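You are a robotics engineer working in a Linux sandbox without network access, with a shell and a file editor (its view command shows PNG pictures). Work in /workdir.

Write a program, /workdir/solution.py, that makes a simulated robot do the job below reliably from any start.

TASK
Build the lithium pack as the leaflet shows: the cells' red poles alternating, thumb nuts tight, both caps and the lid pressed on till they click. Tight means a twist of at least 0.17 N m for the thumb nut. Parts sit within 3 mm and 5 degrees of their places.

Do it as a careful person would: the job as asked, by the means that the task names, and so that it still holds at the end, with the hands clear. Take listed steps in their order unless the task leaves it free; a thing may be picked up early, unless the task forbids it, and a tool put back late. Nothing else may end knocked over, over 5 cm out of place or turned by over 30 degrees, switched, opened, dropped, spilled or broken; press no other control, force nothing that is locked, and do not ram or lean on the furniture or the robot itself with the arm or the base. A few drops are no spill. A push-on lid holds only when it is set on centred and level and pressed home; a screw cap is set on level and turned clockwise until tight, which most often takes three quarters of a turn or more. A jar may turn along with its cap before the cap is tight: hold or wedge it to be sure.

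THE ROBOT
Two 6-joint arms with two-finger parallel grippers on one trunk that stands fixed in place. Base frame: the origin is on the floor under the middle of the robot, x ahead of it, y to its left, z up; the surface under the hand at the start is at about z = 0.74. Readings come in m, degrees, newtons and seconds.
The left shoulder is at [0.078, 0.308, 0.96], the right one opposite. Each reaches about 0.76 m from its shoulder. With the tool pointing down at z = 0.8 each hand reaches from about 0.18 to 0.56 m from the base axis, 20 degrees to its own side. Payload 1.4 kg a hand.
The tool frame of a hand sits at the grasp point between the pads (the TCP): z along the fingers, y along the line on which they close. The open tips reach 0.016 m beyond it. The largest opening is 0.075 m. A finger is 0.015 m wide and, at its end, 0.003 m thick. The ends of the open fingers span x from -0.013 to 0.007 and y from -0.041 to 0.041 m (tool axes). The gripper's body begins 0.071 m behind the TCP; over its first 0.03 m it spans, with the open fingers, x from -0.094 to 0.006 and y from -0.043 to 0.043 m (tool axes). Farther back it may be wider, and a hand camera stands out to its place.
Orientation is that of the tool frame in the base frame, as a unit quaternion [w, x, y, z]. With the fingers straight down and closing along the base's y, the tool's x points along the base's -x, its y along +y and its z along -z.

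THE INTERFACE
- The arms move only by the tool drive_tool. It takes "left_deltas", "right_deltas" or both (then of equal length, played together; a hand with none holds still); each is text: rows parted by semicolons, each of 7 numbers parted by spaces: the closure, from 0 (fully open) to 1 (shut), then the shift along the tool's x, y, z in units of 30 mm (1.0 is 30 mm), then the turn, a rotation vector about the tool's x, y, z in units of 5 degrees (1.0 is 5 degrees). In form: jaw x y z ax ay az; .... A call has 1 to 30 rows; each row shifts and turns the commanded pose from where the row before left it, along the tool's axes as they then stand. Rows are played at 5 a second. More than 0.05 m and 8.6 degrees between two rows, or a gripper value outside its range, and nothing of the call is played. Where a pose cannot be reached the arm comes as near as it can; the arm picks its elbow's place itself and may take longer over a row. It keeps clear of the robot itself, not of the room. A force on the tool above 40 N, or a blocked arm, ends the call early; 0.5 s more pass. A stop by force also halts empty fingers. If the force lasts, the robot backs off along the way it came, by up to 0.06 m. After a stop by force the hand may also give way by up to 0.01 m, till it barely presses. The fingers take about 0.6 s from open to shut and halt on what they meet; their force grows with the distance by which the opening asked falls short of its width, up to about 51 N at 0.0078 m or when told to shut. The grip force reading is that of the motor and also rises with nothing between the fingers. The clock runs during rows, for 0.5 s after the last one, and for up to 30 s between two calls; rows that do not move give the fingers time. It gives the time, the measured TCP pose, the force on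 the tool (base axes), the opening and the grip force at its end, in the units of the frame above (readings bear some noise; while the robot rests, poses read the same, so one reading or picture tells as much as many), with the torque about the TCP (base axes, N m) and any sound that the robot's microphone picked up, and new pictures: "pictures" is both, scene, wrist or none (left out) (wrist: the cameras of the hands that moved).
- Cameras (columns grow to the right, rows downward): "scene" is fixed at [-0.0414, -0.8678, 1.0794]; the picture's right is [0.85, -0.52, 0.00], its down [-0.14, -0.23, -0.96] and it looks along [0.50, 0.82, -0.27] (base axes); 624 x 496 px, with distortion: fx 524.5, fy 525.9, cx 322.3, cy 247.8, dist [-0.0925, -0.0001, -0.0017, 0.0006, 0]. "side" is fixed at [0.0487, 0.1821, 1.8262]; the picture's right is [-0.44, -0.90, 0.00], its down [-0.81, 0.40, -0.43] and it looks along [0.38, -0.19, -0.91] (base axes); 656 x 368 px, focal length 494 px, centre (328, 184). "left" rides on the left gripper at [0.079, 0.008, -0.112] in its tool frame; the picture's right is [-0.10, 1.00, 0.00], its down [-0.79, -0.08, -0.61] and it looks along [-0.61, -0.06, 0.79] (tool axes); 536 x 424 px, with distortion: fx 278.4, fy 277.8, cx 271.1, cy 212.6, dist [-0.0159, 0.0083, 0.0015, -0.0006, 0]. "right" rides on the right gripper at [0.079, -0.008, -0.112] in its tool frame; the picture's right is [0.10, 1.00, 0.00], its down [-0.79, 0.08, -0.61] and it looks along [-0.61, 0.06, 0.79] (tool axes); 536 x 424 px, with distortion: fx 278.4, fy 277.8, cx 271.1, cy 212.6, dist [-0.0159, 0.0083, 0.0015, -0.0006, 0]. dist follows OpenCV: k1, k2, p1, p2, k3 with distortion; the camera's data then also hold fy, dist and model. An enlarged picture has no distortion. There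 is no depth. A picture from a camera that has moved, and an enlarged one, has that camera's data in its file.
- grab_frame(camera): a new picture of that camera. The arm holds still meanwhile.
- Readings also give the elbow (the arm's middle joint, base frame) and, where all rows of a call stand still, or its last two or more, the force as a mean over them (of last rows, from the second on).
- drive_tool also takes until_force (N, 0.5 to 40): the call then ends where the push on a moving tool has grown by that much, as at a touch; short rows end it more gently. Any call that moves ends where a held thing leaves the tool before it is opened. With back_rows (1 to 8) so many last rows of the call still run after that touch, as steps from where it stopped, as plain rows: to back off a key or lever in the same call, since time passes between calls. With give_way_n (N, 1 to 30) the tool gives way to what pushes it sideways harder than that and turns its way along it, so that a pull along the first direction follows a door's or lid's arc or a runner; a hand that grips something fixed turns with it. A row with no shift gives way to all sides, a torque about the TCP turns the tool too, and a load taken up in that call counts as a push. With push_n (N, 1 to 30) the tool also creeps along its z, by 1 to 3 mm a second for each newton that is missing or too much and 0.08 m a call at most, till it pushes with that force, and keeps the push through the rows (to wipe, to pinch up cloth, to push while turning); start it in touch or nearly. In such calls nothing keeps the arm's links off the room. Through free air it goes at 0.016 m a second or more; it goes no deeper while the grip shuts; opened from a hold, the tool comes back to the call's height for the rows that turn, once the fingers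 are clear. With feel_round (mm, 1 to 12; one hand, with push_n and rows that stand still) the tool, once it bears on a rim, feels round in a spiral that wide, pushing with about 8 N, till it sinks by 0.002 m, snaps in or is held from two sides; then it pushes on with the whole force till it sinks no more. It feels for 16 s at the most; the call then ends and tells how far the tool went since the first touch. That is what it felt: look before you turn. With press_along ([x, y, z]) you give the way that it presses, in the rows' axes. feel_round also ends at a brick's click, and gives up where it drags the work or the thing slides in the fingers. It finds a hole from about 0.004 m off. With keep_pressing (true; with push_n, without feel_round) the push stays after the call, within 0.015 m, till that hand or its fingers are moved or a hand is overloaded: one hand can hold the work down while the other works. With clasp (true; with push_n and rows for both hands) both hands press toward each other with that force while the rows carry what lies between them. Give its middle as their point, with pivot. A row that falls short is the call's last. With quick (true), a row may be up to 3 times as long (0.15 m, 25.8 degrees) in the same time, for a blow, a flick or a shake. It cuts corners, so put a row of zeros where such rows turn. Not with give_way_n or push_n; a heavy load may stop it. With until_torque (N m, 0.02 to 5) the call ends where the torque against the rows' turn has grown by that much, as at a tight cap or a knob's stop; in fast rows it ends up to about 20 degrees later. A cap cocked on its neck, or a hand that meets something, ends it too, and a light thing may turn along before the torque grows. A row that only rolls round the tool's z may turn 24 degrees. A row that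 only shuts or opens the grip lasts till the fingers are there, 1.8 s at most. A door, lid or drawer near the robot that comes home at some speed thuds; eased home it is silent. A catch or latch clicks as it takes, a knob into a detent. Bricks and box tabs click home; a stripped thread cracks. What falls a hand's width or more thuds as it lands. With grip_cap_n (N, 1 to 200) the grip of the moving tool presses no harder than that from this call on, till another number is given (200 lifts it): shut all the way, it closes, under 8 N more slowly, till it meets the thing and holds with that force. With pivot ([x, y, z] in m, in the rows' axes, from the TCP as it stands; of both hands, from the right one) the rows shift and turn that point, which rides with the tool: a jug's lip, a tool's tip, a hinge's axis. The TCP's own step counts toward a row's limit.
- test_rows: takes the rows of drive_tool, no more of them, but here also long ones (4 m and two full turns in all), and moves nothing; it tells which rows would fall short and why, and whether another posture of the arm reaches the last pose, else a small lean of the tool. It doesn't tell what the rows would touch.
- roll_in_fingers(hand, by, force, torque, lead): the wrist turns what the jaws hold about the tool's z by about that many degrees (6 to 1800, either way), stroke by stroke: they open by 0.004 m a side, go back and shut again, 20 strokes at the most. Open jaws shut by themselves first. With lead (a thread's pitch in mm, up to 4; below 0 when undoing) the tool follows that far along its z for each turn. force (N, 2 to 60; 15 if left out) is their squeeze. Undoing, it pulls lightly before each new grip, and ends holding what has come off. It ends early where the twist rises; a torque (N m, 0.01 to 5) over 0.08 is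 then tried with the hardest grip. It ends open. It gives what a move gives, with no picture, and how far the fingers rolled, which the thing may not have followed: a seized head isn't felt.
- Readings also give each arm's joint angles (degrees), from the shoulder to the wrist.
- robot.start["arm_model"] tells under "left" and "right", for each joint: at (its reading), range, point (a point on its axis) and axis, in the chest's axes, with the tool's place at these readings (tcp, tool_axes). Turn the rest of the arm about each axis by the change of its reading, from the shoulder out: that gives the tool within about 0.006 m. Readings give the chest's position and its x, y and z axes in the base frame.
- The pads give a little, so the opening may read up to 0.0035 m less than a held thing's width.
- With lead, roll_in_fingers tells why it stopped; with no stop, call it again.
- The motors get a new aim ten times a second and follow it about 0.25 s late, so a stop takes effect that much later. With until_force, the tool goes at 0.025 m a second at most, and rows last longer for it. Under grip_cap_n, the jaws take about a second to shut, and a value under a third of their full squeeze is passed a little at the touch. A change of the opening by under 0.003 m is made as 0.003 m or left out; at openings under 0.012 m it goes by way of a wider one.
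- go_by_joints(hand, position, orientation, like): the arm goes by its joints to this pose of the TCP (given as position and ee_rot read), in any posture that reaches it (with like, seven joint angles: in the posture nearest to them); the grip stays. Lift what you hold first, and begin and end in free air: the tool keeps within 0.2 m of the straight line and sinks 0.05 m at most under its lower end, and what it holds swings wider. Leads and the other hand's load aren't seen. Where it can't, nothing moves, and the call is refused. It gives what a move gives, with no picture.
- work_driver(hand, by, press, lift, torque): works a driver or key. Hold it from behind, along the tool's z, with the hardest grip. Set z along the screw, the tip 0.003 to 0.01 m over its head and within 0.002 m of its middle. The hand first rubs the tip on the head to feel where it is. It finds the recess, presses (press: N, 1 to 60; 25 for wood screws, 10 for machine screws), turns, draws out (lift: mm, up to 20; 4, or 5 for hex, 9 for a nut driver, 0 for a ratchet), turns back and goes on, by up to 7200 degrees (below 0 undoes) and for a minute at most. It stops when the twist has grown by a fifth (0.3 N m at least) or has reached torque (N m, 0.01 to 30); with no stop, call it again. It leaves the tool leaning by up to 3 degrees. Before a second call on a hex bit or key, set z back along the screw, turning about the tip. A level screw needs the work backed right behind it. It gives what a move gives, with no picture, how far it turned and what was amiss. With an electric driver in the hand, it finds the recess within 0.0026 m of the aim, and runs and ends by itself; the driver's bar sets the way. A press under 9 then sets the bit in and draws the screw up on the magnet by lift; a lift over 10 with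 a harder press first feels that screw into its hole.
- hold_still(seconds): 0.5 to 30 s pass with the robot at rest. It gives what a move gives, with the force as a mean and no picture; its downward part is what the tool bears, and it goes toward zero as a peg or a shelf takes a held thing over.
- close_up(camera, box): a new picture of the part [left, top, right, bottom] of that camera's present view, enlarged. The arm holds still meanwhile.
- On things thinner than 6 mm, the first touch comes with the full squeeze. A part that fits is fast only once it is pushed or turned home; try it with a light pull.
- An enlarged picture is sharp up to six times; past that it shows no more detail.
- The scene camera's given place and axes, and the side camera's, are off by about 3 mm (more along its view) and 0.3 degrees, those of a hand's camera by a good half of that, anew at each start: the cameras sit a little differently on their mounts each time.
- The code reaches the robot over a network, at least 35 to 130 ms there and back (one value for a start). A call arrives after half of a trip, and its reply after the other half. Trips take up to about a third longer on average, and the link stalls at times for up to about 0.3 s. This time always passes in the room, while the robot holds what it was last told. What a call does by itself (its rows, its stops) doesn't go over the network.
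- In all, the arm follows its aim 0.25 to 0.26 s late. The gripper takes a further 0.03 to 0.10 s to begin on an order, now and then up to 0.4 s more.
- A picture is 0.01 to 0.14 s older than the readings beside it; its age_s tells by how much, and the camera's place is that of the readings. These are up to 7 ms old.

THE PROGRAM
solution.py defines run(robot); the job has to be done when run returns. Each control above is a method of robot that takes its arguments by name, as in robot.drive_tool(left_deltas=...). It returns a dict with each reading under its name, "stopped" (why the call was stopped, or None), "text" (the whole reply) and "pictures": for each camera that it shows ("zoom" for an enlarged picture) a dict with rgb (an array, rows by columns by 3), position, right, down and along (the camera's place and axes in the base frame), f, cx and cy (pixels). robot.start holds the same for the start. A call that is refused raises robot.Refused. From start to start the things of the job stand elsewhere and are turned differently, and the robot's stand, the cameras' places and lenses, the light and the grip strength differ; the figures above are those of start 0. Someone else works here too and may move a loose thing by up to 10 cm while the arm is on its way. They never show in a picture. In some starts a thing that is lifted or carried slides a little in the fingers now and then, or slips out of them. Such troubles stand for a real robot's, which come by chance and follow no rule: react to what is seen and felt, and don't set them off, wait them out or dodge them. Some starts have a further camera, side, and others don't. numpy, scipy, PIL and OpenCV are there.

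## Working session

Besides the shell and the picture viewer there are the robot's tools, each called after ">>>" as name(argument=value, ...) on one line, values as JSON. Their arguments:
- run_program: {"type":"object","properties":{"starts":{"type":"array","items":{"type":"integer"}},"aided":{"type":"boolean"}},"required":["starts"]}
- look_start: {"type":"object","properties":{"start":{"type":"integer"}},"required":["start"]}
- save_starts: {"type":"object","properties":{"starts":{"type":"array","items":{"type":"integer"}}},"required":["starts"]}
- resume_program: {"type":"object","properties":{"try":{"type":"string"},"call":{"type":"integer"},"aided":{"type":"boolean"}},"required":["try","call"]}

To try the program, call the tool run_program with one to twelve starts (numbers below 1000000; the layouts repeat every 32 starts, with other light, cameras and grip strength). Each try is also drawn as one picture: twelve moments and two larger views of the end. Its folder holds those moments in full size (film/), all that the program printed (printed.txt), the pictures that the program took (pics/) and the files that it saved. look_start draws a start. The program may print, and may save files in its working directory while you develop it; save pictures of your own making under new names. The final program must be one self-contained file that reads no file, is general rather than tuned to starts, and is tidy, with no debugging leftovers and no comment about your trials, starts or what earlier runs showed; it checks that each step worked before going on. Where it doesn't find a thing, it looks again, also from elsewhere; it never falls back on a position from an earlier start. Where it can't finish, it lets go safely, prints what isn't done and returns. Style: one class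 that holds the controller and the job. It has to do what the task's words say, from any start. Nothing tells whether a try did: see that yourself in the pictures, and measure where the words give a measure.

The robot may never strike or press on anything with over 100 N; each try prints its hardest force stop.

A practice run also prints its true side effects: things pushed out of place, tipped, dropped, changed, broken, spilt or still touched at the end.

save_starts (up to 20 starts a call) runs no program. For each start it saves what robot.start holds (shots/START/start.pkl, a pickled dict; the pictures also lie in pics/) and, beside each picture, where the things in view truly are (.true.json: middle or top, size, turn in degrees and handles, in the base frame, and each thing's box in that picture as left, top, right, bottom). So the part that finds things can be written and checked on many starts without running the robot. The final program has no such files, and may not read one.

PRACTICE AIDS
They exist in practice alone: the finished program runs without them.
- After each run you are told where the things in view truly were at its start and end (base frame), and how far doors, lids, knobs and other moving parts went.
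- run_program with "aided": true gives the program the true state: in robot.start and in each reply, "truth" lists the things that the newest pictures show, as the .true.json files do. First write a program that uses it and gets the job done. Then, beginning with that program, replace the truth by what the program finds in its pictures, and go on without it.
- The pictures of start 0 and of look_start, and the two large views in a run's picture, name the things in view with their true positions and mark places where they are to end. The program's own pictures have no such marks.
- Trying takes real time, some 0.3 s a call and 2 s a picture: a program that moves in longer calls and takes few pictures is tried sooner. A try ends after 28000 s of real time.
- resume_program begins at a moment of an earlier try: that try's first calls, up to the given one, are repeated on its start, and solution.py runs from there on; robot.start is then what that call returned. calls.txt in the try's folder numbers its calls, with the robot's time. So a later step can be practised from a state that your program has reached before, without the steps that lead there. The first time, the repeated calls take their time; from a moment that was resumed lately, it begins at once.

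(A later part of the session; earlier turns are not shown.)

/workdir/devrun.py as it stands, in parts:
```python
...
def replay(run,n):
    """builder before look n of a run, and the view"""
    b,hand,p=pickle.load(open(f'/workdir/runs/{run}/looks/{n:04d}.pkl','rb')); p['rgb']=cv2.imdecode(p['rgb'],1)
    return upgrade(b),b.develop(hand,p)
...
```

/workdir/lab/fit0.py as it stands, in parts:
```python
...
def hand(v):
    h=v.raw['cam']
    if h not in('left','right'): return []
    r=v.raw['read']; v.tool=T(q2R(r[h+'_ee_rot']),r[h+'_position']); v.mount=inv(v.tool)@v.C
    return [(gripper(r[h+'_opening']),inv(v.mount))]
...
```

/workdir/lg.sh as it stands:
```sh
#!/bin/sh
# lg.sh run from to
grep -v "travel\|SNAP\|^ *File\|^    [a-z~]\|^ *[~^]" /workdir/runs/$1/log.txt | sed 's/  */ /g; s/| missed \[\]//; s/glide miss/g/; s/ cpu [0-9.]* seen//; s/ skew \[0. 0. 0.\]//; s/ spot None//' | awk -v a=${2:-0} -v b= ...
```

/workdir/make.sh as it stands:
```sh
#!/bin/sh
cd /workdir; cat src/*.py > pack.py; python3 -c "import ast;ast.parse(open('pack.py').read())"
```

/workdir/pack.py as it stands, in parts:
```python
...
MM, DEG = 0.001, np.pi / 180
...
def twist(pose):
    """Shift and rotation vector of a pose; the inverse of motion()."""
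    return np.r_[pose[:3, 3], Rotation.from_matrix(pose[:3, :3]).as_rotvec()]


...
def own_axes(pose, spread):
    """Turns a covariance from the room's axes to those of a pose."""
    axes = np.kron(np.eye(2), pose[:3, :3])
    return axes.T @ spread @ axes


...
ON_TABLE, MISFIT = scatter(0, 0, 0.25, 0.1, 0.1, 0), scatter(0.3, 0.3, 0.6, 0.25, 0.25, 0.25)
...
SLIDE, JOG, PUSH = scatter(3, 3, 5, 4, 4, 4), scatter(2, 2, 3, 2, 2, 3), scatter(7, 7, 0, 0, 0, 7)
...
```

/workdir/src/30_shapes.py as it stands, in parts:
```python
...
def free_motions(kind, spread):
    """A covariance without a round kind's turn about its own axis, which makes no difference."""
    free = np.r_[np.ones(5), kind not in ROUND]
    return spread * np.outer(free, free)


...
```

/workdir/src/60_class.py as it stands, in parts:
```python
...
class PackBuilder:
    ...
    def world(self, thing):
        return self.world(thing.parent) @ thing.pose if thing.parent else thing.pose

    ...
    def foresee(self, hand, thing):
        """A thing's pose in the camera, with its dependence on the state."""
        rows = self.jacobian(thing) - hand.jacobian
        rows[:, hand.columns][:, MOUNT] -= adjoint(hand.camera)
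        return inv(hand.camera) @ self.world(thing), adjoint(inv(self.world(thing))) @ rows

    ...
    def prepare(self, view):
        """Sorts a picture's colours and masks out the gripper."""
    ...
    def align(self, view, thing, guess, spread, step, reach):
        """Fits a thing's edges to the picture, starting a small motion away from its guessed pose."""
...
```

```bash
cd /workdir && cat src/80_job.py src/90_run.py; cat devrun.py dev_solution.py
```

```text
    # ------------------------------------------------------------ looking again

    def look_at(self, point):
        """Takes a picture of a point from a viewpoint chosen by chance among the easy ones."""
        yaws, tilts, ranges = np.array(list(product(np.arange(-90, 91, 30) * DEG, np.arange(0, 46, 15) * DEG, (0.24, 0.3, 0.36)))).T
        views = []
        for hand in self.hands:
            x, y, _ = point - hand.base
            poses = (planar(*point, np.arctan2(y, x) + yaws) @ rigid(turn=-tilts[:, None] * Y) @ DOWN
                     @ rigid(-hand.mount[:3, 3] - np.outer(ranges, (-0.3, 0, 0.95))))
            good = (leeway(self.reach(hand, poses)) > 3 * DEG) & (self.room(hand, poses, hand_balls(WIDEST)) > 0.03) & (poses[:, 2, 3] > TABLE + 0.15)
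            costs = 6 * ranges + tilts + 4 * norm(poses[:, :3, 3] - hand.pose[:3, 3], axis=1) + self.dice.uniform(0, 1.5, len(poses))
            views += [Record(cost=cost, hand=hand, pose=pose) for cost, pose in zip(costs[good], poses[good])]
        if views:
            best = min(views, key=by_cost)
            self.employ(best.hand)
            self.travel(best.hand, best.pose)
            self.set_jaws(best.hand, WIDEST)
            return self.look(best.hand)

    def search(self, wanted):
        """Looks for missing things wherever they are likeliest: near their last trace, and where no picture has shown the table."""
        spots = np.stack(np.meshgrid(np.arange(self.table[0, 0] - 0.02, 0.7, 0.02), np.arange(-0.7, 0.7, 0.02), TABLE), -1)[:, :, 0]
        odds = 0.2 + (abs(spots[..., 1] - self.table[:, 1].mean()) < np.ptp(self.table[:, 1]) / 2 + 0.05)
        for trace in [thing.trace for thing in wanted if not thing.known and thing.trace is not None]:
            odds += 100 * np.exp(-norm(spots[..., :2] - trace, axis=2) / 0.06)
        for _ in range(20):
            if all(thing.known for thing in wanted):
                return
            point = spots.reshape(-1, 3)[cv2.GaussianBlur(odds, (0, 0), 1.5).argmax()]
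            view = self.look_at(point)
            odds *= np.where(norm(spots - point, axis=2) < 0.05, 0.6, 1)
            if view:
                seen = apply(inv(view.hand.camera), spots)
                shade, inside = pick(np.where(self.widen(self.hidden(view, None, False), 8), -1, view.shades), project(view.lens, seen))
                odds *= np.where(inside & (shade >= 0) & (norm(seen, axis=2) < 0.45), 0.6 - 0.4 * LIKENESS[shade, 0], 1)
        for thing in wanted:
            thing.trace = None

    def watch(self, hand, thing):
        """Takes a picture in which a thing has to show, unless it is hidden."""
        for _ in range(2):
            view = self.look(hand)
            if thing.known and not thing.misses:
                return view
        if thing.parent is None or thing.misses > 5 and thing.parent not in self.hands:
            self.forget(thing)
        raise RuntimeError(f"the {thing.kind} is not where it should be")

    def line_up(self, hand, thing, target, slack, point=np.eye(4)):
        """Nudges and looks in turn until the tool is at a pose that depends on what is seen."""
        for _ in range(4):
            self.settle(hand, target(), slack, point)
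            self.watch(hand, thing)
            if self.near(hand, target(), 1.3 * slack, point):
                return
        if not self.near(hand, target(), slack + 3 * MM, point):
            raise RuntimeError(f"the {hand.name} hand does not line up on the {thing.kind}")

    # ------------------------------------------------------------ taking and putting

    def take(self, move):
        """Grips a thing, having made sure by sight that it is still there and the fingers are free."""
        hand, thing, grip = move.hand, move.thing, GRIPS[move.thing.kind]
        width, skew, planned = grip.widths[move.grasp], twist(inv(move.take) @ move.skew @ move.take), self.world(thing)
        opening = opening_for(thing.kind, width, move.skew)

        def grasp(height=0.0):
            return raised(self.world(thing) @ move.skew @ move.take, height)

        self.tried.append(grasp())
        self.employ(hand)
        self.set_jaws(hand, opening)
        self.travel(hand, self.above(hand, grasp(grip.bite + LIFT), 0.012))
        view = self.watch(hand, thing)
        if thing.kind == "cell" and not thing.parent:
            self.face(thing, [view])
        shift = twist(inv(planned) @ self.world(thing))
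        if norm(shift[:3]) > 0.015 or norm(shift[3:]) > 10 * DEG or self.clearance(grasp()[None], hand_balls(opening), [thing])[0] < -MM:
            raise RuntimeError(f"things have moved round the {thing.kind}")
        self.line_up(hand, thing, lambda: grasp(grip.bite + 0.006), 1.5 * MM)
        self.glide(hand, grasp())
        self.line_up(hand, thing, grasp, 1.2 * MM)
        self.set_jaws(hand, 0)
        if abs(hand.opening + MM - width) > 0.004 + 0.005 * grip.hinged[move.grasp] + 0.03 * norm(skew[3:]):
            self.set_jaws(hand, max(opening, hand.opening + 0.008))
            self.glide(hand, grasp(grip.bite + LIFT))
            if not thing.parent:
                self.forget(thing)
            raise RuntimeError(f"the fingers missed the {thing.kind}")
        if norm(skew) > 0.01:
            self.attach(thing, hand, inv(move.take), adjoint(move.take) @ (scatter(3, 1, 3, 2, 3, 2) + np.outer(skew, skew) / 9) @ adjoint(move.take).T)
        else:
            kept = np.array([1, 0, 1, 0, 1, thing.kind in ROUND])
            self.hand_over(thing, hand, inv(move.take), kept, scatter(0.3, 0.2, 0.3, 0.1, 0.5, 0.3), move.take)
        hand.held, thing.grasp = thing, move.grasp

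    def lift(self, hand, height):
        """Takes up the held thing's weight, goes straight up and sees that it comes along."""
        hand.weight = GRIPS[hand.held.kind].weight
        self.glide(hand, self.above(hand, self.tool_at(hand, hand.wanted), height))
        self.watch(hand, hand.held)

    def release(self, hand, parent, level=None):
        """Lets the held thing's weight down and opens the fingers; it then rests upright, or as in a given pose."""
        thing = hand.held
        self.relax(hand)
        if level is None:
            level = (inv(parent.pose) if parent else np.eye(4)) @ self.world(thing)
            level = planar(*level[:2, 3], level[2, 3] if parent else TABLE, heading(level))
        self.set_jaws(hand, opening_for(thing.kind, GRIPS[thing.kind].widths[thing.grasp]))
        self.hand_over(thing, parent, level, np.array([1, 1, parent is not None, 0, 0, 1]),
                       scatter(0.6, 0.6, 0.6 * bool(parent), 0.3, 0.3, 1), rigid(turn=-twist(level)[3:]))
        hand.held = None

    def withdraw(self, hand, thing):
        """Draws the open fingers clear of a thing and sees that it stays."""
        self.glide(hand, self.above(hand, hand.pose, GRIPS[thing.kind].bite + LIFT))
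        self.watch(hand, thing)

    def set_down(self, move, anyhow):
        """Puts the held thing on a free spot of the table; with anyhow, also where it comes to rest too high."""
        hand, thing = move.hand, move.thing
        spot = move.spot @ move.put @ inv(GRIPS[thing.kind].poses[move.grasp]) @ self.turn_of(thing)
        self.travel(hand, raised(spot, 0.025) @ inv(thing.pose))
        self.look(hand)
        if any(apart(thing.kind, spot, other.kind, self.world(other)) < 0.005 for other in self.others(thing)):
            raise RuntimeError("the spot on the table is taken")
        self.settle(hand, raised(spot, 0.006) @ inv(thing.pose), 3 * MM, thing.pose)
        self.glide(hand, raised(spot, -0.004) @ inv(thing.pose), 0.005)
        if (self.world(thing) - spot)[2, 3] > 0.009 and not anyhow:
            self.tried.append(hand.pose)
            self.lift(hand, 0.03)
            raise RuntimeError("something lies on the spot on the table")
        self.release(hand, None, spot)
        self.withdraw(hand, thing)

    @staticmethod
    def turn_of(thing):
        """Which of its like-looking turns a thing has in the fingers."""
        grip = GRIPS[thing.kind]
        turn = heading(grip.poses[thing.grasp] @ thing.pose)
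        return planar(0, 0, 0, turn if thing.kind in ROUND else np.round(turn / np.pi) * np.pi)

    def offset(self, seat, part):
        """How far a part is off a seat: sideways, upwards and by its tilt."""
        pose = inv(self.case.pose @ self.goal(seat)) @ self.world(part)
        return norm(pose[:2, 3]), pose[2, 3], np.arccos(min(pose[2, 2], 1))

    def insert(self, move, seat):
        """Lines the held part up over its seat and lowers it in; where it lands on the rim, it tries round about."""
        hand, part, grip = move.hand, move.thing, GRIPS[seat.kind]
        turn, aside = move.put @ inv(grip.poses[move.grasp]), np.zeros(3)

        def tool(height):
            return self.case.pose @ rigid(aside + height * Z) @ self.goal(seat) @ turn @ self.turn_of(part) @ inv(part.pose)

        self.tried.append(tool(0))
        self.travel(hand, self.above(hand, tool(grip.rise), 0.01))
        self.watch(hand, self.case)
        for aside in ROUND_ABOUT:
            self.line_up(hand, part, lambda: tool(grip.entry + HOVER), 0.6 * MM, part.pose)
            self.glide(hand, tool(max(grip.entry - 0.015, -0.004)), 0.005)
            if self.offset(seat, part)[1] < grip.entry - 0.0035:
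                seat.part, self.clicked = part, False
                return self.glide(hand, tool(-0.003))
            self.watch(hand, part)
        self.lift(hand, grip.rise - grip.entry)
        raise RuntimeError(f"the {part.kind} does not go in")

    def fasten(self, hand, seat):
        """Makes the part in a seat fast, lets go and checks how it sits."""
        part = seat.part
        if seat.kind == "nut":
            self.tighten(hand, seat)
        else:
            self.press_home(hand, seat)
            self.release(hand, self.case)
        self.withdraw(hand, part)
        self.inspect(seat)

    def inspect(self, seat):
        """A seat is done if its part is fast and in place; a part that is beside it or on its rim counts as loose again."""
        aside, up, tilt = self.offset(seat, seat.part)
        seat.done = seat.fast and aside < 4 * MM and up < 3 * MM and tilt < 5 * DEG
        if aside > 6 * MM or up > GRIPS[seat.kind].entry - 2 * MM:
            seat.part, seat.fast = None, False

    def press_home(self, hand, seat):
        """Presses a part down: a loose fit lightly, a push fit ever harder until it clicks."""
        if seat.kind not in CLICKING:
            self.bear(hand, -3.0)
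            seat.fast = True
        for force in (8, 14, 20, 24, 28):
            if not seat.fast:
                try:
                    self.bear(hand, -force)
                finally:
                    seat.fast = self.clicked

    def swing(self, hand, nut, tool, sense, widest, **options):
        """Turns the tool round a nut, clockwise for sense 1, as far as the arm can follow."""
        axis = rigid(self.world(nut)[:3, 3])
        tools = axis @ planar(0, 0, 0, -sense * np.arange(0, widest, 4) * DEG) @ inv(axis) @ tool
        path = self.reach(hand, tools)
        free = (leeway(path) > min(5 * DEG, leeway(path[0]) - DEG)) & (self.clearance(tools, hand_balls(hand.opening), [nut]) > -MM)
        return self.follow(hand, path[:2 + np.r_[free[2:], False].argmin()], **options)

    def tighten(self, hand, seat):
        """Screws a nut down stroke by stroke, until two strokes in a row end at the twist that makes it tight."""
        nut, stops = seat.part, 0

        def grasp():
            return planar(*self.world(nut)[:3, 3], heading(self.tool_at(hand, hand.wanted) @ inv(ON_NUT))) @ ON_NUT

        for _ in range(16):
            stopped = self.swing(hand, nut, self.tool_at(hand, hand.wanted), 1, 250, until_torque=TIGHT)["stopped"]
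            stops = stops + 1 if "torque" in str(stopped) else 0
            if hand.held:
                self.release(hand, self.case)
            else:
                self.set_jaws(hand, opening_for("nut", GRIPS["nut"].widths[0]))
            self.loosen(nut, scatter(0, 0, 0.7, 0, 0, 0))
            if stops == 2:
                seat.fast = True
                return
            self.swing(hand, nut, grasp(), -1, 60 if stops else 250)
            self.line_up(hand, nut, grasp, 1.5 * MM)
            self.set_jaws(hand, 0)

    # ------------------------------------------------------------ the job

    def carry(self, move):
        if not move.hand.held:
            grip, in_case = GRIPS[move.thing.kind], move.thing.parent is self.case
            self.take(move)
            self.lift(move.hand, max(grip.bite + LIFT, in_case * grip.rise))

    def shift(self, move, anyhow=False):
        if np.isinf(move.cost):
            raise RuntimeError("there is no free spot in reach")
        if GRIPS[move.thing.kind].hinged[move.grasp]:
            return self.stand_up(move)
        self.carry(move)
        self.set_down(move, anyhow)

    def stand_up(self, move):
        """Hinges a flat cell up by its studs, lets go and looks how it stands."""
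        hand, cell = move.hand, move.thing
        self.take(move)
        self.forget(cell)
        hand.held, cell.trace = None, move.spot[:2, 3]
        self.follow(hand, self.reach(hand, move.tools @ inv(move.tools[0]) @ hand.pose), 0.01)
        self.relax(hand)
        self.set_jaws(hand, WIDEST)
        self.glide(hand, self.above(hand, hand.pose, 0.03))
        self.look(hand)
        self.search([cell])

    def shove(self, move):
        """Pushes a thing along the table and looks where it has come to lie."""
        hand, thing = move.hand, move.thing
        self.employ(hand)
        self.set_jaws(hand, 0)
        self.travel(hand, raised(self.world(thing) @ move.tools[0], 0.04))
        self.watch(hand, thing)
        tools = self.world(thing) @ move.tools
        self.glide(hand, tools[0])
        self.settle(hand, tools[0], 2 * MM)
        self.forget(thing)
        thing.trace = move.spot[:2, 3]
        self.glide(hand, tools[-1], 0.008)
        self.glide(hand, tools[-2])
        self.glide(hand, raised(tools[-2], 0.04))
        self.search([thing])

    def dislodge(self, seat):
        """Where no part for a seat can be taken, looks for them afresh and, if that does not help, shoves one."""
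        for part in self.loose(seat.kind):
            self.forget(part)
        self.search(self.of_kind(seat.kind))
        if self.plan(seat) is None:
            moves = [self.plan_shove(part) for part in self.loose(seat.kind) if not part.parent]
            if np.isfinite(list(map(by_cost, moves))).any():
                self.shove(min(moves, key=by_cost))

    def slide_case(self, move):
        hand = move.hand
        self.take(move)
        tools = move.spot @ inv(move.spot[0]) @ hand.pose
        self.follow(hand, self.reach(hand, tools), 0.012)
        self.settle(hand, tools[-1], 4 * MM, self.case.pose, 6 * DEG)
        self.release(hand, None)
        self.loosen(self.case, scatter(3, 3, 0, 0, 0, 2))
        self.withdraw(hand, self.case)

    def bring_case(self):
        """One step towards having the case where the hands reach all its seats; True once it is there."""
        move = self.plan_case()
        if move is None:
            return True
        if not move.blockers:
            return self.slide_case(move)
        for thing in move.blockers:
            self.shift(self.relay(thing, keep_off=[("case", pose, 0.04) for pose in move.spot]))

    def make_room(self):
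        """One step towards clearing away the small parts that the cells would hem in; True once there are none."""
        pack = [Record(kind="pack", parent=None, pose=self.case.pose)]
        for part in self.loose():
            if part.kind in SMALL and np.min(self.takes(part, self.loose(), pack)[0]) > np.min(self.takes(part, self.loose())[0]) + RELAY:
                move = self.relay(part)
                if np.isfinite(move.cost):
                    return self.shift(move)
        return True

    def fill(self, seat):
        """One step towards filling a seat; True once it is filled."""
        if seat.part:
            self.inspect(seat)
        move = None if seat.done else self.plan(seat)
        if seat.done:
            return True
        if move is None:
            if self.bring_case():
                self.dislodge(seat)
        elif seat.part:
            self.take(move)
            self.fasten(move.hand, seat)
        elif move.spot is None:
            self.carry(move)
            self.insert(move, seat)
            self.fasten(move.hand, seat)
        else:
            self.shift(move)
        return seat.done

    def empty(self, hand):
        """Lets go of what a hand holds: where it stands if it stands, else on a free spot of the table."""
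        thing = hand.held
        self.drive(hand, np.zeros((2, 6)))
        if hand.opening < GRIPS[thing.kind].widths[thing.grasp] - 0.005:
            hand.held, hand.weight = None, 0.0
            self.forget(thing)
        elif thing is self.case or any(seat.part is thing for seat in self.seats):
            self.release(hand, None if thing is self.case else self.case)
            self.withdraw(hand, thing)
        else:
            self.shift(self.relay(thing), anyhow=True)
            self.forget(thing)

    def recover(self):
        """Frees the hands after a mishap, and looks for what is lost."""
        for hand in self.hands:
            if hand.held:
                self.empty(hand)
            elif hand.jaw == 1:
                self.set_jaws(hand, hand.opening + 0.01)
        self.search([thing for thing in self.things if not thing.known and thing.trace is not None])

    def persist(self, step, *arguments):
        """Repeats a step until it reports success, with a recovery after each mishap."""
        trouble = None
        for _ in range(14):
            try:
                if trouble:
                    self.recover()
                trouble = None
                if step(*arguments):
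                    return
            except RuntimeError as error:
                trouble = error
        raise RuntimeError(trouble or "a part is missing or out of reach")

    def clear_hands(self):
        for hand in self.hands:
            if hand.held:
                self.empty(hand)
            self.park(hand)
        return True

    def build(self):
        try:
            self.survey()
            self.search(self.things)
            if not self.case.known:
                raise RuntimeError("the case is not to be found")
            self.persist(self.bring_case)
            self.persist(self.make_room)
            for seat in self.seats:
                self.persist(self.fill, seat)
        except (RuntimeError, self.robot.Refused) as error:
            print(f"Stopped, as {error}. Not done:", ", ".join(seat.name for seat in self.seats if not seat.done))
        try:
            self.persist(self.clear_hands)
        except (RuntimeError, self.robot.Refused) as error:
            print(f"The hands are not clear, as {error}.")

def run(robot):
    PackBuilder(robot).build()
"""development wrapper: logs, overlays, snapshots"""
import os; os.environ['OPENBLAS_NUM_THREADS']='1'
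import sys, pickle, json, time, traceback, functools
import numpy as np, cv2
cv2.setNumThreads(1)
import pack
from pack import *
np.set_printoptions(precision=1,suppress=True,linewidth=200)
U=np.repeat([MM,DEG],3)
class Proxy:
    def __init__(s,robot,n=0):
        s.r=robot; s.n=n; s.start=robot.start; s.Refused=robot.Refused; s.t=robot.start.get('time',0); s.f=open('log.txt','a'); s.depth=0; s.last=None
    def log(s,*a):
        print(f'{s.n:4d} {s.t:6.1f}','  '*s.depth,*a,file=s.f,flush=True)
    def __getattr__(s,name):
        fn=getattr(s.r,name)
        def call(**k):
            s.n+=1
            r=fn(**k); s.t=r.get('time',s.t); s.last=r
            txt=[l for l in r.get('text','').split('\n') if l and not l.startswith(('time','left_','right_','chest','left joints allow','right joints allow','stop'))]
            if name not in('grab_frame','close_up') and (txt or r.get('stopped')): s.log('!',name,{a:b for a,b in k.items() if 'deltas' not in a},str(r.get('stopped')).split(';')[0],txt)
            return r
        return call
def brief(a):
    if isinstance(a,Record):
        if hasattr(a,'name'): return a.name
        if hasattr(a,'tools') and not hasattr(a,'take'): return f'[{a.hand.name} {a.thing.name} cost {a.cost:.1f}]'
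        if hasattr(a,'take'): return f'[{a.hand.name} {a.thing.name} tilt {np.degrees(np.arcsin(-a.take[2,0])):.0f} g{a.grasp} cost {a.cost:.1f} skew {twist(a.skew)[3:]/DEG} spot {None if a.spot is None else np.round(a.spot.reshape(-1,4,4)[-1,:2,3],3).tolist()}]'
    if isinstance(a,(int,float,str)): return f'{a:.4g}' if isinstance(a,float) else str(a)
    return ''
def traced(name):
    def f(s,*a,**k):
        if not s.robot: return getattr(PackBuilder,name)(s,*a,**k)
        s.robot.log(name,*[brief(x) for x in a]); s.robot.depth+=1
        try: return getattr(PackBuilder,name)(s,*a,**k)
        except RuntimeError as e:
            if not getattr(e,'told',0): s.robot.log('TROUBLE',e); e.told=1
            raise
        finally: s.robot.depth-=1
    return f
def overlay(b,view,scale=1.5):
    img=cv2.resize(view.raw,None,fx=scale,fy=scale,interpolation=cv2.INTER_CUBIC).copy()
    for t in b.others():
        pose=inv(view.hand.camera)@b.world(t)
        if pose[2,3]<0.02 or pose[2,3]>0.45: continue
        m=b.marks(view,t,pose,1)
        if m is None: continue
        px=(project(view.lens,apply(pose,m.points))+0.5)*scale-0.5
        col=(0,255,0) if t in view.seen else (255,0,255)
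        for (x,y),s in zip(px,m.sharp):
            cv2.circle(img,(int(round(x*16)),int(round(y*16))),10 if s else 4,col if s else (0,200,255),-1,cv2.LINE_AA,4)
    return img
SHAPES={}
class Dev(PackBuilder):
    draw=True
    keep=True
    def __getstate__(s): return {k:v for k,v in s.__dict__.items() if k not in('robot','shapes','skins')}
    def __setstate__(s,d):
        s.__dict__.update(d); s.robot=None
        if not SHAPES: SHAPES.update(shapes={kind: assemble(solids) for kind, solids in SOLIDS.items()},skins={kind: skin(solids) for kind, solids in SOLIDS.items()})
        s.__dict__.update(SHAPES)
    def develop(s,hand,p):
        if s.keep and s.robot:
            os.makedirs('looks',exist_ok=True); q=dict(p); q['rgb']=cv2.imencode('.png',p['rgb'])[1]
            pickle.dump((s,hand,q),open(f'looks/{s.robot.n:04d}.pkl','wb'))
        return super().develop(hand,p)
    def snap(s,tag):
        pickle.dump(s,open(f'state_{s.robot.n}.pkl','wb')); s.robot.log('SNAP',tag)
    def fill(s,seat):
        s.snap(seat.name); return traced('fill')(s,seat)
    def bring_case(s):
        s.snap('case'); return traced('bring_case')(s)
    def insert(s,move,seat):
        s.pending=(move,seat); s.snap('insert'); s.pending=None; return traced('insert')(s,move,seat)
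    def fasten(s,hand,seat):
        s.pending=(hand,seat); s.snap('fasten'); s.pending=None; return traced('fasten')(s,hand,seat)
    def look(s,hand,*a,**k):
        t0=time.process_time(); v=super().look(hand,*a,**k)
        held=hand.held
        s.robot.log('look',hand.name,'cpu %.1f'%(time.process_time()-t0),'seen',' '.join(t.name.replace(' ','') for t in v.seen),'| missed',[t.name for t in s.things if t.misses or not t.known],
                    ('in hand %s'%(twist(held.pose@inv(s.turn_of(held))@GRIPS[held.kind].poses[held.grasp])/U) if held else ''))
        if s.draw:
            os.makedirs('ov',exist_ok=True); cv2.imwrite(f'ov/{s.robot.n:04d}.jpg',overlay(s,v)[:int(330*1.5),:,::-1])
        return v
    def glide(s,hand,pose,*a,**k):
        r=super().glide(hand,pose,*a,**k)
        p=hand.held.pose if hand.held else np.eye(4)
        s.robot.log('glide miss',(hand.pose@p-pose@p)[:3,3]/MM,twist(inv(pose)@hand.pose)[3:]/DEG,'F',np.array(r[hand.name+'_force']),'z %.1f'%((hand.pose@p)[2,3]/MM-740))
        return r
    def set_jaws(s,hand,o):
        r=super().set_jaws(hand,o); s.robot.log('jaws %.1f -> %.1f'%(o/MM,hand.opening/MM),r[hand.name+'_gripper_force']); return r
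    def withdraw(s,hand,t):
        traced('withdraw')(s,hand,t)
    def swing(s,hand,nut,tool,sense,*a,**k):
        j=hand.joints[5]; r=super().swing(hand,nut,tool,sense,*a,**k)
        s.robot.log('swing %.0f'%((hand.joints[5]-j)/DEG),'Mz',r[hand.name+'_moment'][2],'nut',(inv(s.case.pose)@s.world(nut))[:3,3]/MM); return r
    def inspect(s,seat):
        o=s.offset(seat,seat.part); super().inspect(seat); s.robot.log('INSPECT',seat.name,np.array(o)/[MM,MM,DEG],seat.fast,seat.done)
    def offset(s,seat,part):
        o=super().offset(seat,part)
        if part.parent in s.hands: s.robot.log('LANDED',seat.kind,(inv(s.case.pose)@s.world(part)-s.goal(seat))[:3,3]/MM,'tilt %.1f'%(o[2]/DEG),'in' if o[1]<GRIPS[seat.kind].entry-0.0035 else 'RIM')
        return o
for name in 'shove dislodge stand_up anchor forget recover survey search look_at take lift set_down slide_case line_up travel bear release make_room empty'.split():
    setattr(Dev,name,traced(name))
def start(robot,resume=None):
    if resume:
        b=upgrade(pickle.load(open(resume,'rb'))); b.robot=Proxy(robot,int(resume.split('_')[-1][:-4]))
    else: b=Dev(Proxy(robot))
    return b
def guarded(b,fn):
    try: fn()
    except Exception:
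        b.robot.log(traceback.format_exc()); print(traceback.format_exc()[-300:])
    b.snap('end')
def replay(run,n):
    """builder before look n of a run, and the view"""
    b,hand,p=pickle.load(open(f'/workdir/runs/{run}/looks/{n:04d}.pkl','rb')); p['rgb']=cv2.imdecode(p['rgb'],1)
    return upgrade(b),b.develop(hand,p)
def upgrade(b):
    b.__dict__.setdefault('tried',[])
    for t in b.things: t.__dict__.setdefault('lost',False); t.__dict__.setdefault('trace',None)
    for h in b.hands: h.__dict__.setdefault('adrift',False); h.__dict__.setdefault('posture',[0,5,0,95,76,90,0])
    return b
import sys; sys.path.insert(0,'/workdir')
import devrun
def run(robot):
    b=devrun.start(robot); devrun.guarded(b,b.build)
```

```bash
cd /workdir && cat t62.py t63.py t60.py t45.py top.py ev.py; ./lg.sh 035_start18 150 175 220
```

```text
"""found / not found edge points of a tracked thing: t62.py RUN name n.."""
from off import *
import devrun
from devrun import replay
run=sys.argv[1]; name=sys.argv[2]; ims=[]
for n in map(int,sys.argv[3:]):
    b,v=replay(run,n); t=[t for t in b.things if t.name==name][0]
    b.prepare(v); orig=b.align; fits=[]
    def al(view,thing,*a):
        f=orig(view,thing,*a); print(n,thing.name,None if f is None else (f.count,round(f.quality,2),round(f.weakest,2))); fits.append(f); return f
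    b.align=al
    print(b.track(v,t))
    f=[f for f in fits if f][0]
    m=b.marks(v,t,f.pose,3); tg,found=find_edges(v,m,f.pose,3)
    px=project(v.lens,apply(f.pose,m.points)); err=tg-(px*m.normals).sum(1)
    s=3; im=cv2.resize(v.raw,None,fx=s,fy=s,interpolation=cv2.INTER_CUBIC).copy()
    for p,e,fo,sh,nn in zip((px+0.5)*s-0.5,err,found,m.sharp,m.normals):
        if not sh: continue
        cv2.circle(im,tuple(np.int32(p*16)),24,(0,255,0) if fo and abs(e)<1.3 else (255,255,0) if fo else (255,0,255),-1,16,4)
        if fo: cv2.line(im,tuple(np.int32(p*16)),tuple(np.int32((p+nn*e*s)*16)),(255,255,255),1,16,4)
    lo=np.maximum(px.min(0)*s-30,0).astype(int); hi=(px.max(0)*s+30).astype(int)
    ims.append(im[lo[1]:hi[1],lo[0]:hi[0]])
H=max(i.shape[0] for i in ims)
cv2.imwrite('tmp/a.png',np.hstack([np.pad(i,((0,H-i.shape[0]),(0,4),(0,0))) for i in ims])[:,:,::-1])
"""replay whole study with prints: RUN n.."""
from off import *
import devrun
from devrun import replay, overlay, U
run=sys.argv[1]; ims=[]
for n in map(int,sys.argv[2:]):
    b,v=replay(run,n); orig=b.align; oc=b.correct
    def al(view,thing,guess,spread,step,reach):
        f=orig(view,thing,guess,spread,step,reach); print(n,thing.name,'reach %.0f'%reach,'step',step/U,None if f is None else (int(f.count),round(float(f.quality),2),round(float(f.weakest),2)),None if f is None else twist(inv(guess)@f.pose)/U); return f
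    def co(rows,fit):
        p=v.hand.camera.copy(); oc(rows,fit); print('     camera moved',twist(inv(p)@v.hand.camera)/U)
    b.align=al; b.correct=co
    b.study(v); print([t.name for t in v.seen])
    ims.append(overlay(b,v))
cv2.imwrite('tmp/a.png',np.hstack(ims)[:,:,::-1])
from top import *
b,n=state('035_start16:869')
t=b.of_kind('black cap')[0]; print(t.pose[:3,3], [norm(t.pose[:2,3]-h.base[:2]) for h in b.hands], b.hands[1].base)
h=b.hands[1]
print(np.isfinite(b.ease(h,t.kind,t.pose)).any(0))
x,y=t.pose[:2,3]-h.base[:2]; yaw=np.arctan2(y,x)
for tilt in (40,45,52,56,60,65,70,75):
    w=resting([(0,22,0,0,0)],8,14,(tilt,))
    for r in (0.66,0.68,0.70,0.705,0.72,0.74):
        tool=planar(*(h.base[:2]+r*np.array([np.cos(yaw),np.sin(yaw)])),TABLE,yaw)@w.grasps[0][0]
        j=b.reach(h,np.array([tool,raised(tool,0.026)]))
        print(tilt,r,j[0]/DEG,leeway(j)/DEG, 'room %.1f'%(b.room(h,tool[None],hand_balls(0.032),[t,b.of_kind('lid')[0]])[0]/MM), '%.1f'%(b.room(h,tool[None],hand_balls(0.032),[t])[0]/MM))
"""re-run the survey of a dev run offline; count sightings"""
from off import *
import devrun
from devrun import replay, overlay
from multiprocessing import Pool
def survey(run):
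    ns=sorted(int(f[:4]) for f in os.listdir(f'runs/{run}/looks'))[:12]
    b,_=replay(run,ns[0]); devrun.upgrade(b); views=[]
    for n in ns:
        b2,v=replay(run,n); v.hand=b.hands[v.hand.name=='right']; views.append(v)
    b.make_out(views); return b,views
def one(run):
    b,views=survey(run)
    for v in views: v.seen=[]; b.study(v)
    return run+' '+' '.join(f"{t.name.replace(' ','')}:{sum(t in v.seen for v in views)}" for t in b.things if sum(t in v.seen for v in views)<3)
if __name__=='__main__':
    with Pool(2) as pool:
        for r in pool.imap(one,sys.argv[1:]): print(r,flush=True)
"""top view of states: top.py RUN:n ..."""
from off import *
import devrun
COL={'case':(40,40,40),'rack':(120,70,30),'cell':(40,90,220),'lid':(30,140,80),'spacer':(200,180,30),'bar':(230,110,20),'nut':(160,140,20),'red cap':(220,20,20),'black cap':(0,0,0)}
def state(spec):
    run,n=spec.split(':'); ns=sorted(int(f[6:-4]) for f in os.listdir(f'runs/{run}') if f.startswith('state_'))
    n=min(ns,key=lambda h:abs(h-int(n))); return devrun.upgrade(pickle.load(open(f'runs/{run}/state_{n}.pkl','rb'))),n
def draw(b,title='',extra=()):
    im=np.full((480,860,3),245,np.uint8); f=lambda p:np.int32(np.c_[430-p[:,1]*650,520-p[:,0]*650]*16)
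    cv2.polylines(im,[f(np.array([[b.table[i,0],b.table[j,1]] for i,j in((0,0),(0,1),(1,1),(1,0))]))],True,(200,200,200),1,16,4)
    cv2.polylines(im,[f(np.array([[.165,-.45],[.165,.45]]))],False,(0,0,0),2,16,4)
    for h in b.hands:
        for r in(.485,.6): cv2.circle(im,tuple(f(h.base[None])[0]),int(r*650*16),(220,200,200),1,16,4)
    for kind,pose,name in [(t.kind,b.world(t),t.name.split()[-1]) for t in b.others()]+list(extra):
        for s in SOLIDS[kind]: cv2.polylines(im,[cv2.convexHull(f(apply(pose,s.corners)))],True,(220,0,0) if PAINTS[s.paint]=='red' else COL[kind],1,16,4)
        cv2.putText(im,name,tuple(f(pose[None,:3,3])[0]//16+[6,-6]),0,0.4,(200,0,200),1)
    cv2.putText(im,title,(5,15),0,0.5,(0,0,0),1); return im
if __name__=='__main__':
    ims=[]
    for spec in sys.argv[1:]:
        b,n=state(spec); ims.append(draw(b,f'{spec} ({n})'))
    sheet(ims,2,'tmp/a.png')
"""events of runs: troubles, stops, rim landings, slides"""
import sys,re,numpy as np
for run in sys.argv[1:]:
    print('==',run); last=None; ctx=''; prev=None; rep=0; out=[]
    for l in open(f'/workdir/runs/{run}/log.txt'):
        w=l.split()
        if len(w)<3: continue
        t=re.sub(r'\s+',' ',l.strip())
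        if w[2] in('take','insert','set_down','fasten'):
            m=re.search(r'(left|right) (.*?)( tilt (-?\d+).*)?$',t); ctx=f'{w[2]} {m[1][0]} {m[2]} t{m[4]}'
            if w[2]=='take': last=None
        e=None
        if w[2]=='TROUBLE': e=' '.join(w[3:])
        elif w[2]=='!' and 'torque grew' not in l and 'snap' not in l: e=t.split('} ',1)[1][:110]
        elif w[2]=='LANDED' and 'RIM' in l: e=' '.join(w[3:])
        elif w[2]=='INSPECT' and w[-1]=='False': e=' '.join(w[2:])
        elif w[2]=='look' and 'in hand' in l:
            v=np.array(l.split('in hand')[1].strip(' []\n').split(),float)
            d=v-(0 if last is None else last); last=v
            if abs(d[:3]).max()>2.2 or abs(d[3:]).max()>3.5: e='slide %s'%v.tolist()
        elif 'Error' in l and w[0].endswith('Error:'): e=t
        if e:
            if (e,ctx)==prev: out[-1]+=' +'
            else: out.append(f'{w[0]} [{ctx}] {e}')
            prev=(e,ctx)
    print('\n'.join(out))
 151 249.2 look left spacer9 spacer8  
 151 249.2 line_up left spacer 9 0.0015
 152 250.7 g [-1.5 1. -2.3] [-0.1 0.6 -0.2] F [ 2.7 0.1 -0.1] z 90.1
 153 251.4 g [-0.6 0.8 -1.3] [0.1 0.4 0. ] F [-3.6 0.2 -0.7] z 91.1
 154 251.4 look left spacer9 spacer8 rack1  
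 155 252.9 g [0.7 0.6 3.4] [-0. -0.3 0. ] F [12. 1.3 0.5] z 69.8
 155 252.9 line_up left spacer 9 0.0012
 156 253.6 g [-2.1 0.5 -2.2] [ 0. 0.2 -0. ] F [ 2.1 -0.3 -0.8] z 64.3
 157 254.4 g [-0.1 0.6 0.8] [ 0. -0.2 -0. ] F [-3.1 -0.3 -0.3] z 67.3
 158 254.4 look left spacer9 spacer8  
 159 255.7 jaws 0.0 -> 11.2 55.3
 159 255.7 lift left 0.032
 160 257.2 g [-1.3 0.1 -4.5] [0.1 0.3 0.1] F [14.3 0.1 -0.2] z 34.7
 161 257.2 look left spacer9 spacer8 rack1  in hand [ 0.4 -0. 0.7 0.1 0. -0.1]
 161 257.2 insert [left spacer 9 tilt 20 g3 cost 2.5] spacer at (0, 0)
 163 262.9 look left redcap19 nut18 nut17 bar10 spacer9 spacer8 spacer7 cell5 cell2 rack1 case0  in hand [ 0.1 0.1 0.6 0. 0.5 -0. ]
 163 262.9 line_up left spacer 9 0.0006 
 164 264.3 g [1. 0.8 0.4] [0.2 0.1 0.1] F [0.1 0.5 1.6] z 75.3
 165 265.0 g [-0.1 0. -0.2] [0.1 0.2 0.1] F [1.1 0.1 0.6] z 74.7
 166 265.0 look left redcap19 nut18 nut17 bar10 spacer9 spacer8 spacer7 cell5 cell2 rack1 case0  in hand [ 0. 0.1 0.5 0. 0.8 -0. ]
 167 267.1 g [-0.4 0.3 0.3] [-0.2 0.1 -0.1] F [-1.3 0.2 0.8] z 54.3
 167 267.1 LANDED spacer [-0.4 -0.3 49.3] tilt 0.2 in
 168 268.9 g [-0.3 0. 9.8] [-0.2 0.2 -0.1] F [-0.5 -0.3 6.9] z 11.7
 168 268.9 fasten left spacer at (0, 0)
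 168 268.9 bear left -3
 169 269.9 release left case 0
 169 269.9 bear left 0
 171 272.1 jaws 26.0 -> 25.7 0.1
 171 272.1 withdraw left spacer 9
 172 273.4 g [-0.6 0.9 -2.6] [-0.1 0.2 0.1] F [ 1.1 0.3 -1.2] z 100.5
 173 273.4 look left nut18 nut17 bar10 spacer9 spacer7 cell5 cell2 rack1 case0  
 173 273.4 INSPECT spacer at (0, 0) [2. 6.9 0.6] True False
 173 273.4 fill spacer at (0, 0)
 173 273.4 INSPECT spacer at (0, 0) [2. 6.9 0.6] True False
 173 273.4 take [left spacer 9 tilt 0 g1 cost 0.0]
 174 274.6 jaws 26.0 -> 25.7 0.0
```

```bash
cd /workdir && ./make.sh && python3 t63.py 035_start18 163 166 | grep -v camera | grep "spacer 9\|\['"; python3 t62.py 035_start18 "spacer 9" 161 163 166 >/dev/null; cp tmp/a.png tmp/b.png; python3 t63.py 035_start18 163 >/dev/null
```

```text
163 spacer 9 reach 4 step [0. 0. 0. 0. 0. 0.] (88, 0.65, 0.28) [ 0.5  1.   0.5 -0.  -0.1 -0.2]
163 spacer 9 reach 9 step [-0.5  6.1  5.5 -4.  -1.6 -6.1] (107, 0.86, 0.67) [ 0.5  1.1  1.4 -3.6  0.4 -0.3]
['red cap 19', 'nut 18', 'nut 17', 'bar 10', 'spacer 9', 'spacer 8', 'spacer 7', 'cell 5', 'cell 2', 'rack 1', 'case 0']
166 spacer 9 reach 3 step [0. 0. 0. 0. 0. 0.] (88, 0.78, 0.63) [ 0.3  0.8  1.1  0.6  0.  -0. ]
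['red cap 19', 'nut 18', 'nut 17', 'bar 10', 'spacer 9', 'spacer 8', 'spacer 7', 'cell 5', 'cell 2', 'rack 1', 'case 0']
```

View /workdir/tmp/a.png

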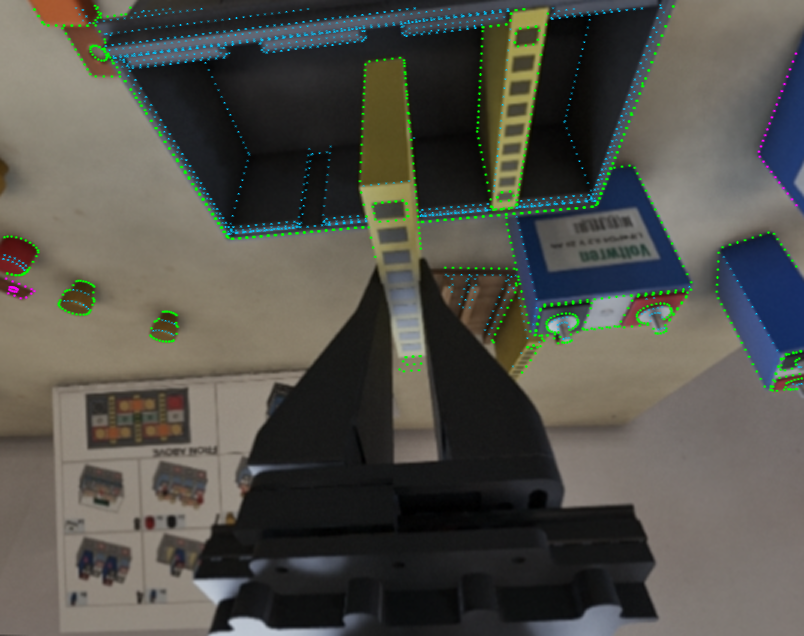

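View /workdir/tmp/b.png

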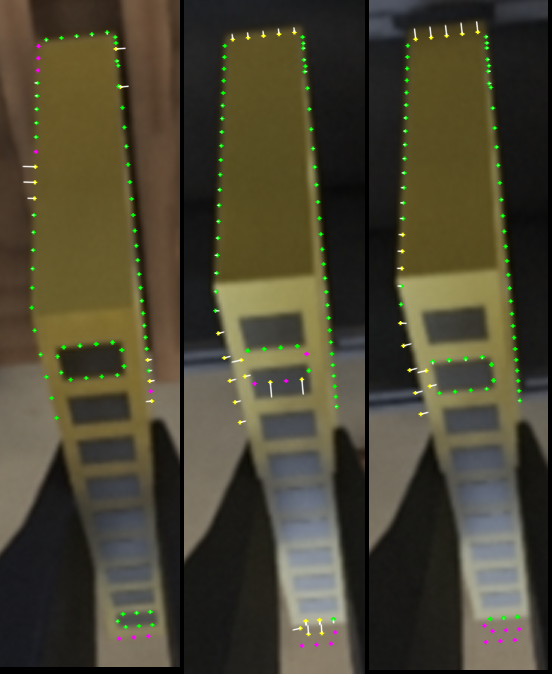

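```bash
cd /workdir && cat > t68.py <<'E'
from off import *
import devrun
from devrun import replay, overlay, U
run=sys.argv[1]
for n in map(int,sys.argv[2:]):
    b,v=replay(run,n); b.prepare(v); t=v.hand.held
    guess,rows=b.foresee(v.hand,t); spread=rows@b.covariance@rows.T
    slack=own_axes(b.world(t),SLIDE)
    for d in (0,2,4,6,8,10):
        step=np.r_[-d*MM*b.world(t)[2,:3],0,0,0]
        for reach in (4,9):
            f=b.align(v,t,guess,3*spread+free_motions(t.kind,MISFIT+slack),step,reach)
            print(n,t.name,d,reach,None if f is None else (int(f.count),round(float(f.quality),2),round(float(f.weakest),2),twist(inv(guess)@f.pose)/U))
E
python3 t68.py 035_start18 161 163 166; python3 t63.py 035_start18 173 | grep "spacer 9"
```

```text
161 spacer 9 0 4 (88, 0.81, 0.77, array([-0.4, -0.9, -0.1, -0.3,  0.6,  0.2]))
161 spacer 9 0 9 (88, 0.82, 0.78, array([-0.4, -1. , -0.1, -0.3,  0.5,  0.1]))
161 spacer 9 2 4 (88, 0.82, 0.78, array([-0.4, -1. , -0.1, -0.3,  0.5,  0.1]))
161 spacer 9 2 9 (87, 0.82, 0.78, array([-0.4, -1. , -0.1, -0.3,  0.5,  0.2]))
161 spacer 9 4 4 (89, 0.78, 0.72, array([-0.3,  0.1,  3.1, -1.5,  0.7,  0. ]))
161 spacer 9 4 9 (88, 0.82, 0.78, array([-0.4, -0.9, -0.1, -0.3,  0.5,  0.1]))
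161 spacer 9 6 4 (91, 0.74, 0.62, array([-0.4,  0.3,  0.5,  0. ,  0.6, -0. ]))
161 spacer 9 6 9 (87, 0.8, 0.76, array([-0.4, -1. , -0.1, -0.3,  0.5,  0.2]))
161 spacer 9 8 4 (92, 0.64, 0.38, array([-0.4,  0.2,  0.4, -0. ,  0.5, -0. ]))
161 spacer 9 8 9 (88, 0.82, 0.78, array([-0.4, -1. , -0.1, -0.3,  0.5,  0.2]))
161 spacer 9 10 4 (93, 0.57, 0.3, array([-0.4,  1.9, -0.2,  1.3,  0.4, -0.2]))
161 spacer 9 10 9 (87, 0.8, 0.76, array([-0.4, -0.9, -0.1, -0.3,  0.5,  0.1]))
163 spacer 9 0 4 (90, 0.84, 0.72, array([ 0.6,  3.5,  2.6,  1.8, -0.1, -0.4]))
163 spacer 9 0 9 (92, 0.76, 0.47, array([ 0.5,  3. ,  1.1,  2.5, -0. , -0.3]))
163 spacer 9 2 4 (92, 0.84, 0.6, array([ 0.5,  0.9,  1.3, -3.5,  0.3, -0.2]))
163 spacer 9 2 9 (89, 0.97, 0.86, array([ 0.5, -0.3, -2.1, -2.6, -0.1, -0.1]))
163 spacer 9 4 4 (89, 0.96, 0.86, array([ 0.5, -0.2, -1.9, -2.6,  0. , -0.1]))
163 spacer 9 4 9 (88, 0.97, 0.86, array([ 0.5, -0.3, -2.1, -2.6, -0.1, -0.1]))
163 spacer 9 6 4 (91, 0.96, 0.86, array([ 0.5, -0.3, -2.1, -2.6, -0.1, -0.1]))
163 spacer 9 6 9 (89, 0.97, 0.86, array([ 0.5, -0.3, -2.1, -2.6, -0.1, -0.1]))
163 spacer 9 8 4 (91, 0.96, 0.86, array([ 0.5, -0.3, -2. , -2.6, -0. , -0.1]))
163 spacer 9 8 9 (89, 0.97, 0.86, array([ 0.5, -0.3, -2.1, -2.6, -0.1, -0.1]))
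163 spacer 9 10 4 (90, 0.96, 0.86, array([ 0.5, -0.3, -1.9, -2.6, -0. , -0.1]))
163 spacer 9 10 9 (90, 0.97, 0.86, array([ 0.5, -0.3, -2. , -2.6, -0. , -0.1]))
166 spacer 9 0 4 (90, 0.84, 0.72, array([ 0.4,  3.1,  2.1,  1.4,  0. , -0.2]))
166 spacer 9 0 9 (90, 0.82, 0.68, array([ 0.3,  2.4, -0.3,  2.5, -0.1, -0.2]))
166 spacer 9 2 4 (91, 0.77, 0.37, array([ 0.3,  0.4, -1.4, -1.3,  0.1, -0. ]))
166 spacer 9 2 9 (90, 0.8, 0.69, array([ 0.3,  2.4, -0.3,  2.5,  0. , -0.2]))
166 spacer 9 4 4 (91, 0.96, 0.85, array([ 0.3, -0.6, -2.1, -3.1, -0. , -0.1]))
166 spacer 9 4 9 (90, 0.97, 0.86, array([ 0.3, -0.7, -2.3, -3.1, -0. , -0.1]))
166 spacer 9 6 4 (89, 0.96, 0.86, array([ 0.3, -0.7, -2.3, -3.1, -0. , -0. ]))
166 spacer 9 6 9 (90, 0.97, 0.86, array([ 0.3, -0.6, -2.2, -3.1, -0. , -0.1]))
166 spacer 9 8 4 (90, 0.96, 0.86, array([ 0.3, -0.7, -2.3, -3.1, -0. , -0.1]))
166 spacer 9 8 9 (89, 0.97, 0.86, array([ 0.3, -0.7, -2.3, -3.1, -0. , -0. ]))
166 spacer 9 10 4 (89, 0.91, 0.71, array([ 0.3, -0.2, -5.1, -1.4, -0.3, -0.1]))
166 spacer 9 10 9 (88, 0.97, 0.86, array([ 0.3, -0.7, -2.3, -3.1, -0. , -0. ]))
173 spacer 9 reach 7 step [0. 0. 0. 0. 0. 0.] (97, 0.63, 0.54) [ 0.5 -1.   0.5 -0.2  0.4 -0. ]
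['nut 18', 'nut 17', 'bar 10', 'spacer 9', 'spacer 7', 'cell 5', 'cell 2', 'rack 1', 'case 0']
```

```bash
cd /workdir && sed -i 's/t=v.hand.held/t=v.hand.held or b.things[9]/' t68.py && python3 t68.py 035_start18 173; python3 t62.py 035_start18 "spacer 9" 173; ./lg.sh 035_start18 173 200 200
```

```text
173 spacer 9 0 4 (87, 0.68, 0.44, array([ 0.5, -2.9,  0.3, -2.8,  0.5,  0.2]))
173 spacer 9 0 9 (82, 0.68, 0.66, array([-0.6, -2.6, -0.3,  1.3,  1.4, -0.1]))
173 spacer 9 2 4 (92, 0.9, 0.87, array([-0.8,  2.3, -4.2,  0.7,  1.3,  0.1]))
173 spacer 9 2 9 (96, 0.89, 0.85, array([-0.9,  2.5, -4.1,  0.8,  1.4,  0.1]))
173 spacer 9 4 4 (95, 0.87, 0.84, array([-0.9,  2.6, -4. ,  0.8,  1.3,  0.1]))
173 spacer 9 4 9 (93, 0.9, 0.88, array([-0.9,  2.2, -4.2,  0.7,  1.3,  0.1]))
173 spacer 9 6 4 (94, 0.88, 0.85, array([-0.9,  2.1, -4.3,  0.6,  1.3,  0.1]))
173 spacer 9 6 9 (95, 0.84, 0.8, array([-0.9,  2.2, -4.2,  0.7,  1.4,  0.1]))
173 spacer 9 8 4 (99, 0.91, 0.88, array([-0.9,  2.5, -4. ,  0.8,  1.4,  0.1]))
173 spacer 9 8 9 (92, 0.88, 0.84, array([-0.9,  2.2, -4.3,  0.7,  1.4,  0.1]))
173 spacer 9 10 4 (106, 0.85, 0.82, array([-0.8,  3. , -3.7,  0.9,  1.3,  0. ]))
173 spacer 9 10 9 (91, 0.89, 0.86, array([-1. ,  2.2, -4.3,  0.7,  1.4,  0.1]))
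173 spacer 9 (np.int64(89), np.float64(0.63), np.float64(0.39))
173 spacer 9 (np.int64(83), np.float64(0.75), np.float64(0.67))
True
 173 273.4 look left nut18 nut17 bar10 spacer9 spacer7 cell5 cell2 rack1 case0  
 173 273.4 INSPECT spacer at (0, 0) [2. 6.9 0.6] True False
 173 273.4 fill spacer at (0, 0)
 173 273.4 INSPECT spacer at (0, 0) [2. 6.9 0.6] True False
 173 273.4 take [left spacer 9 tilt 0 g1 cost 0.0]
 174 274.6 jaws 26.0 -> 25.7 0.0
 176 275.9 look left nut18 nut17 bar10 spacer9 spacer7 cell2  
 176 275.9 line_up left spacer 9 0.0015
 177 277.6 g [-0.2 -0. 0.4] [-0. 0.1 0.1] F [ 0.8 -0.7 0.9] z 94.9
 178 277.6 look left nut18 nut17 bar10 spacer9 spacer7 cell2 case0  
 179 279.0 g [ 1.9 -0.1 1.9] [ 0.3 -0.2 -0.1] F [ 0.2 -0.3 0.5] z 69.3
 179 279.0 line_up left spacer 9 0.0012
 180 279.8 g [0.9 1.1 0.1] [-0.1 0. -0.2] F [-4.2 0.8 0.7] z 67.5
 181 280.6 g [ 0.8 1. -0.3] [ 0. -0.1 -0. ] F [ 5.8 -1.1 -0.2] z 67.0
 182 281.4 g [ 0.4 0.9 -0.6] [-0. -0.1 0.1] F [ 3.3 -1.1 0.1] z 66.8
 183 281.4 look left nut18 nut17 bar10 spacer9 spacer7 cell2 case0  
 184 282.7 jaws 0.0 -> 11.2 56.3
 184 282.7 fasten left spacer at (0, 0)
 184 282.7 bear left -3
 185 283.6 release left case 0
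 185 283.6 bear left 0
 187 285.6 jaws 26.0 -> 26.1 0.0
 187 285.6 withdraw left spacer 9
 188 286.9 g [-0.4 0.5 -3.1] [-0.1 0.3 0. ] F [ 0.3 0. -1.1] z 95.6
 189 286.9 look left nut18 nut17 bar10 spacer9 spacer7 cell2 case0  
 189 286.9 INSPECT spacer at (0, 0) [8.2 1.8 0.2] False False
 189 286.9 fill spacer at (0, 0)
 189 286.9 take [left spacer 8 tilt 20 g3 cost 13.1]
 190 288.8 jaws 26.0 -> 26.1 0.1
 192 292.6 look left spacer8  
 192 292.6 line_up left spacer 8 0.0015
 193 293.8 g [-0.2 -0.1 -3.1] [ 0.1 0.1 -0.1] F [11.2 -1.9 0.7] z 89.5
 194 294.6 g [-0.4 0.3 -2.8] [ 0.1 0.2 -0.1] F [-0.5 -0.4 -1.4] z 89.8
 195 294.6 look left spacer8 rack1  
 196 295.6 g [ 0.1 0.5 -1.1] [ 0. 0.2 -0.1] F [ 0.2 -0.3 -1.3] z 91.5
 197 295.6 look left spacer8 rack1  
 198 297.0 g [-0.3 0.6 5.5] [ 0. -0.2 -0.1] F [-9.1 0.1 0.3] z 72.1
 198 297.0 line_up left spacer 8 0.0012
 199 297.8 g [1.3 0.6 4.2] [ 0. -0.4 -0.1] F [ 3.4 -0.7 0.6] z 70.8
 200 298.6 g [-0.4 1.4 -1.6] [-0.1 0.1 0.2] F [-8.4 1.3 0.3] z 65.0
```

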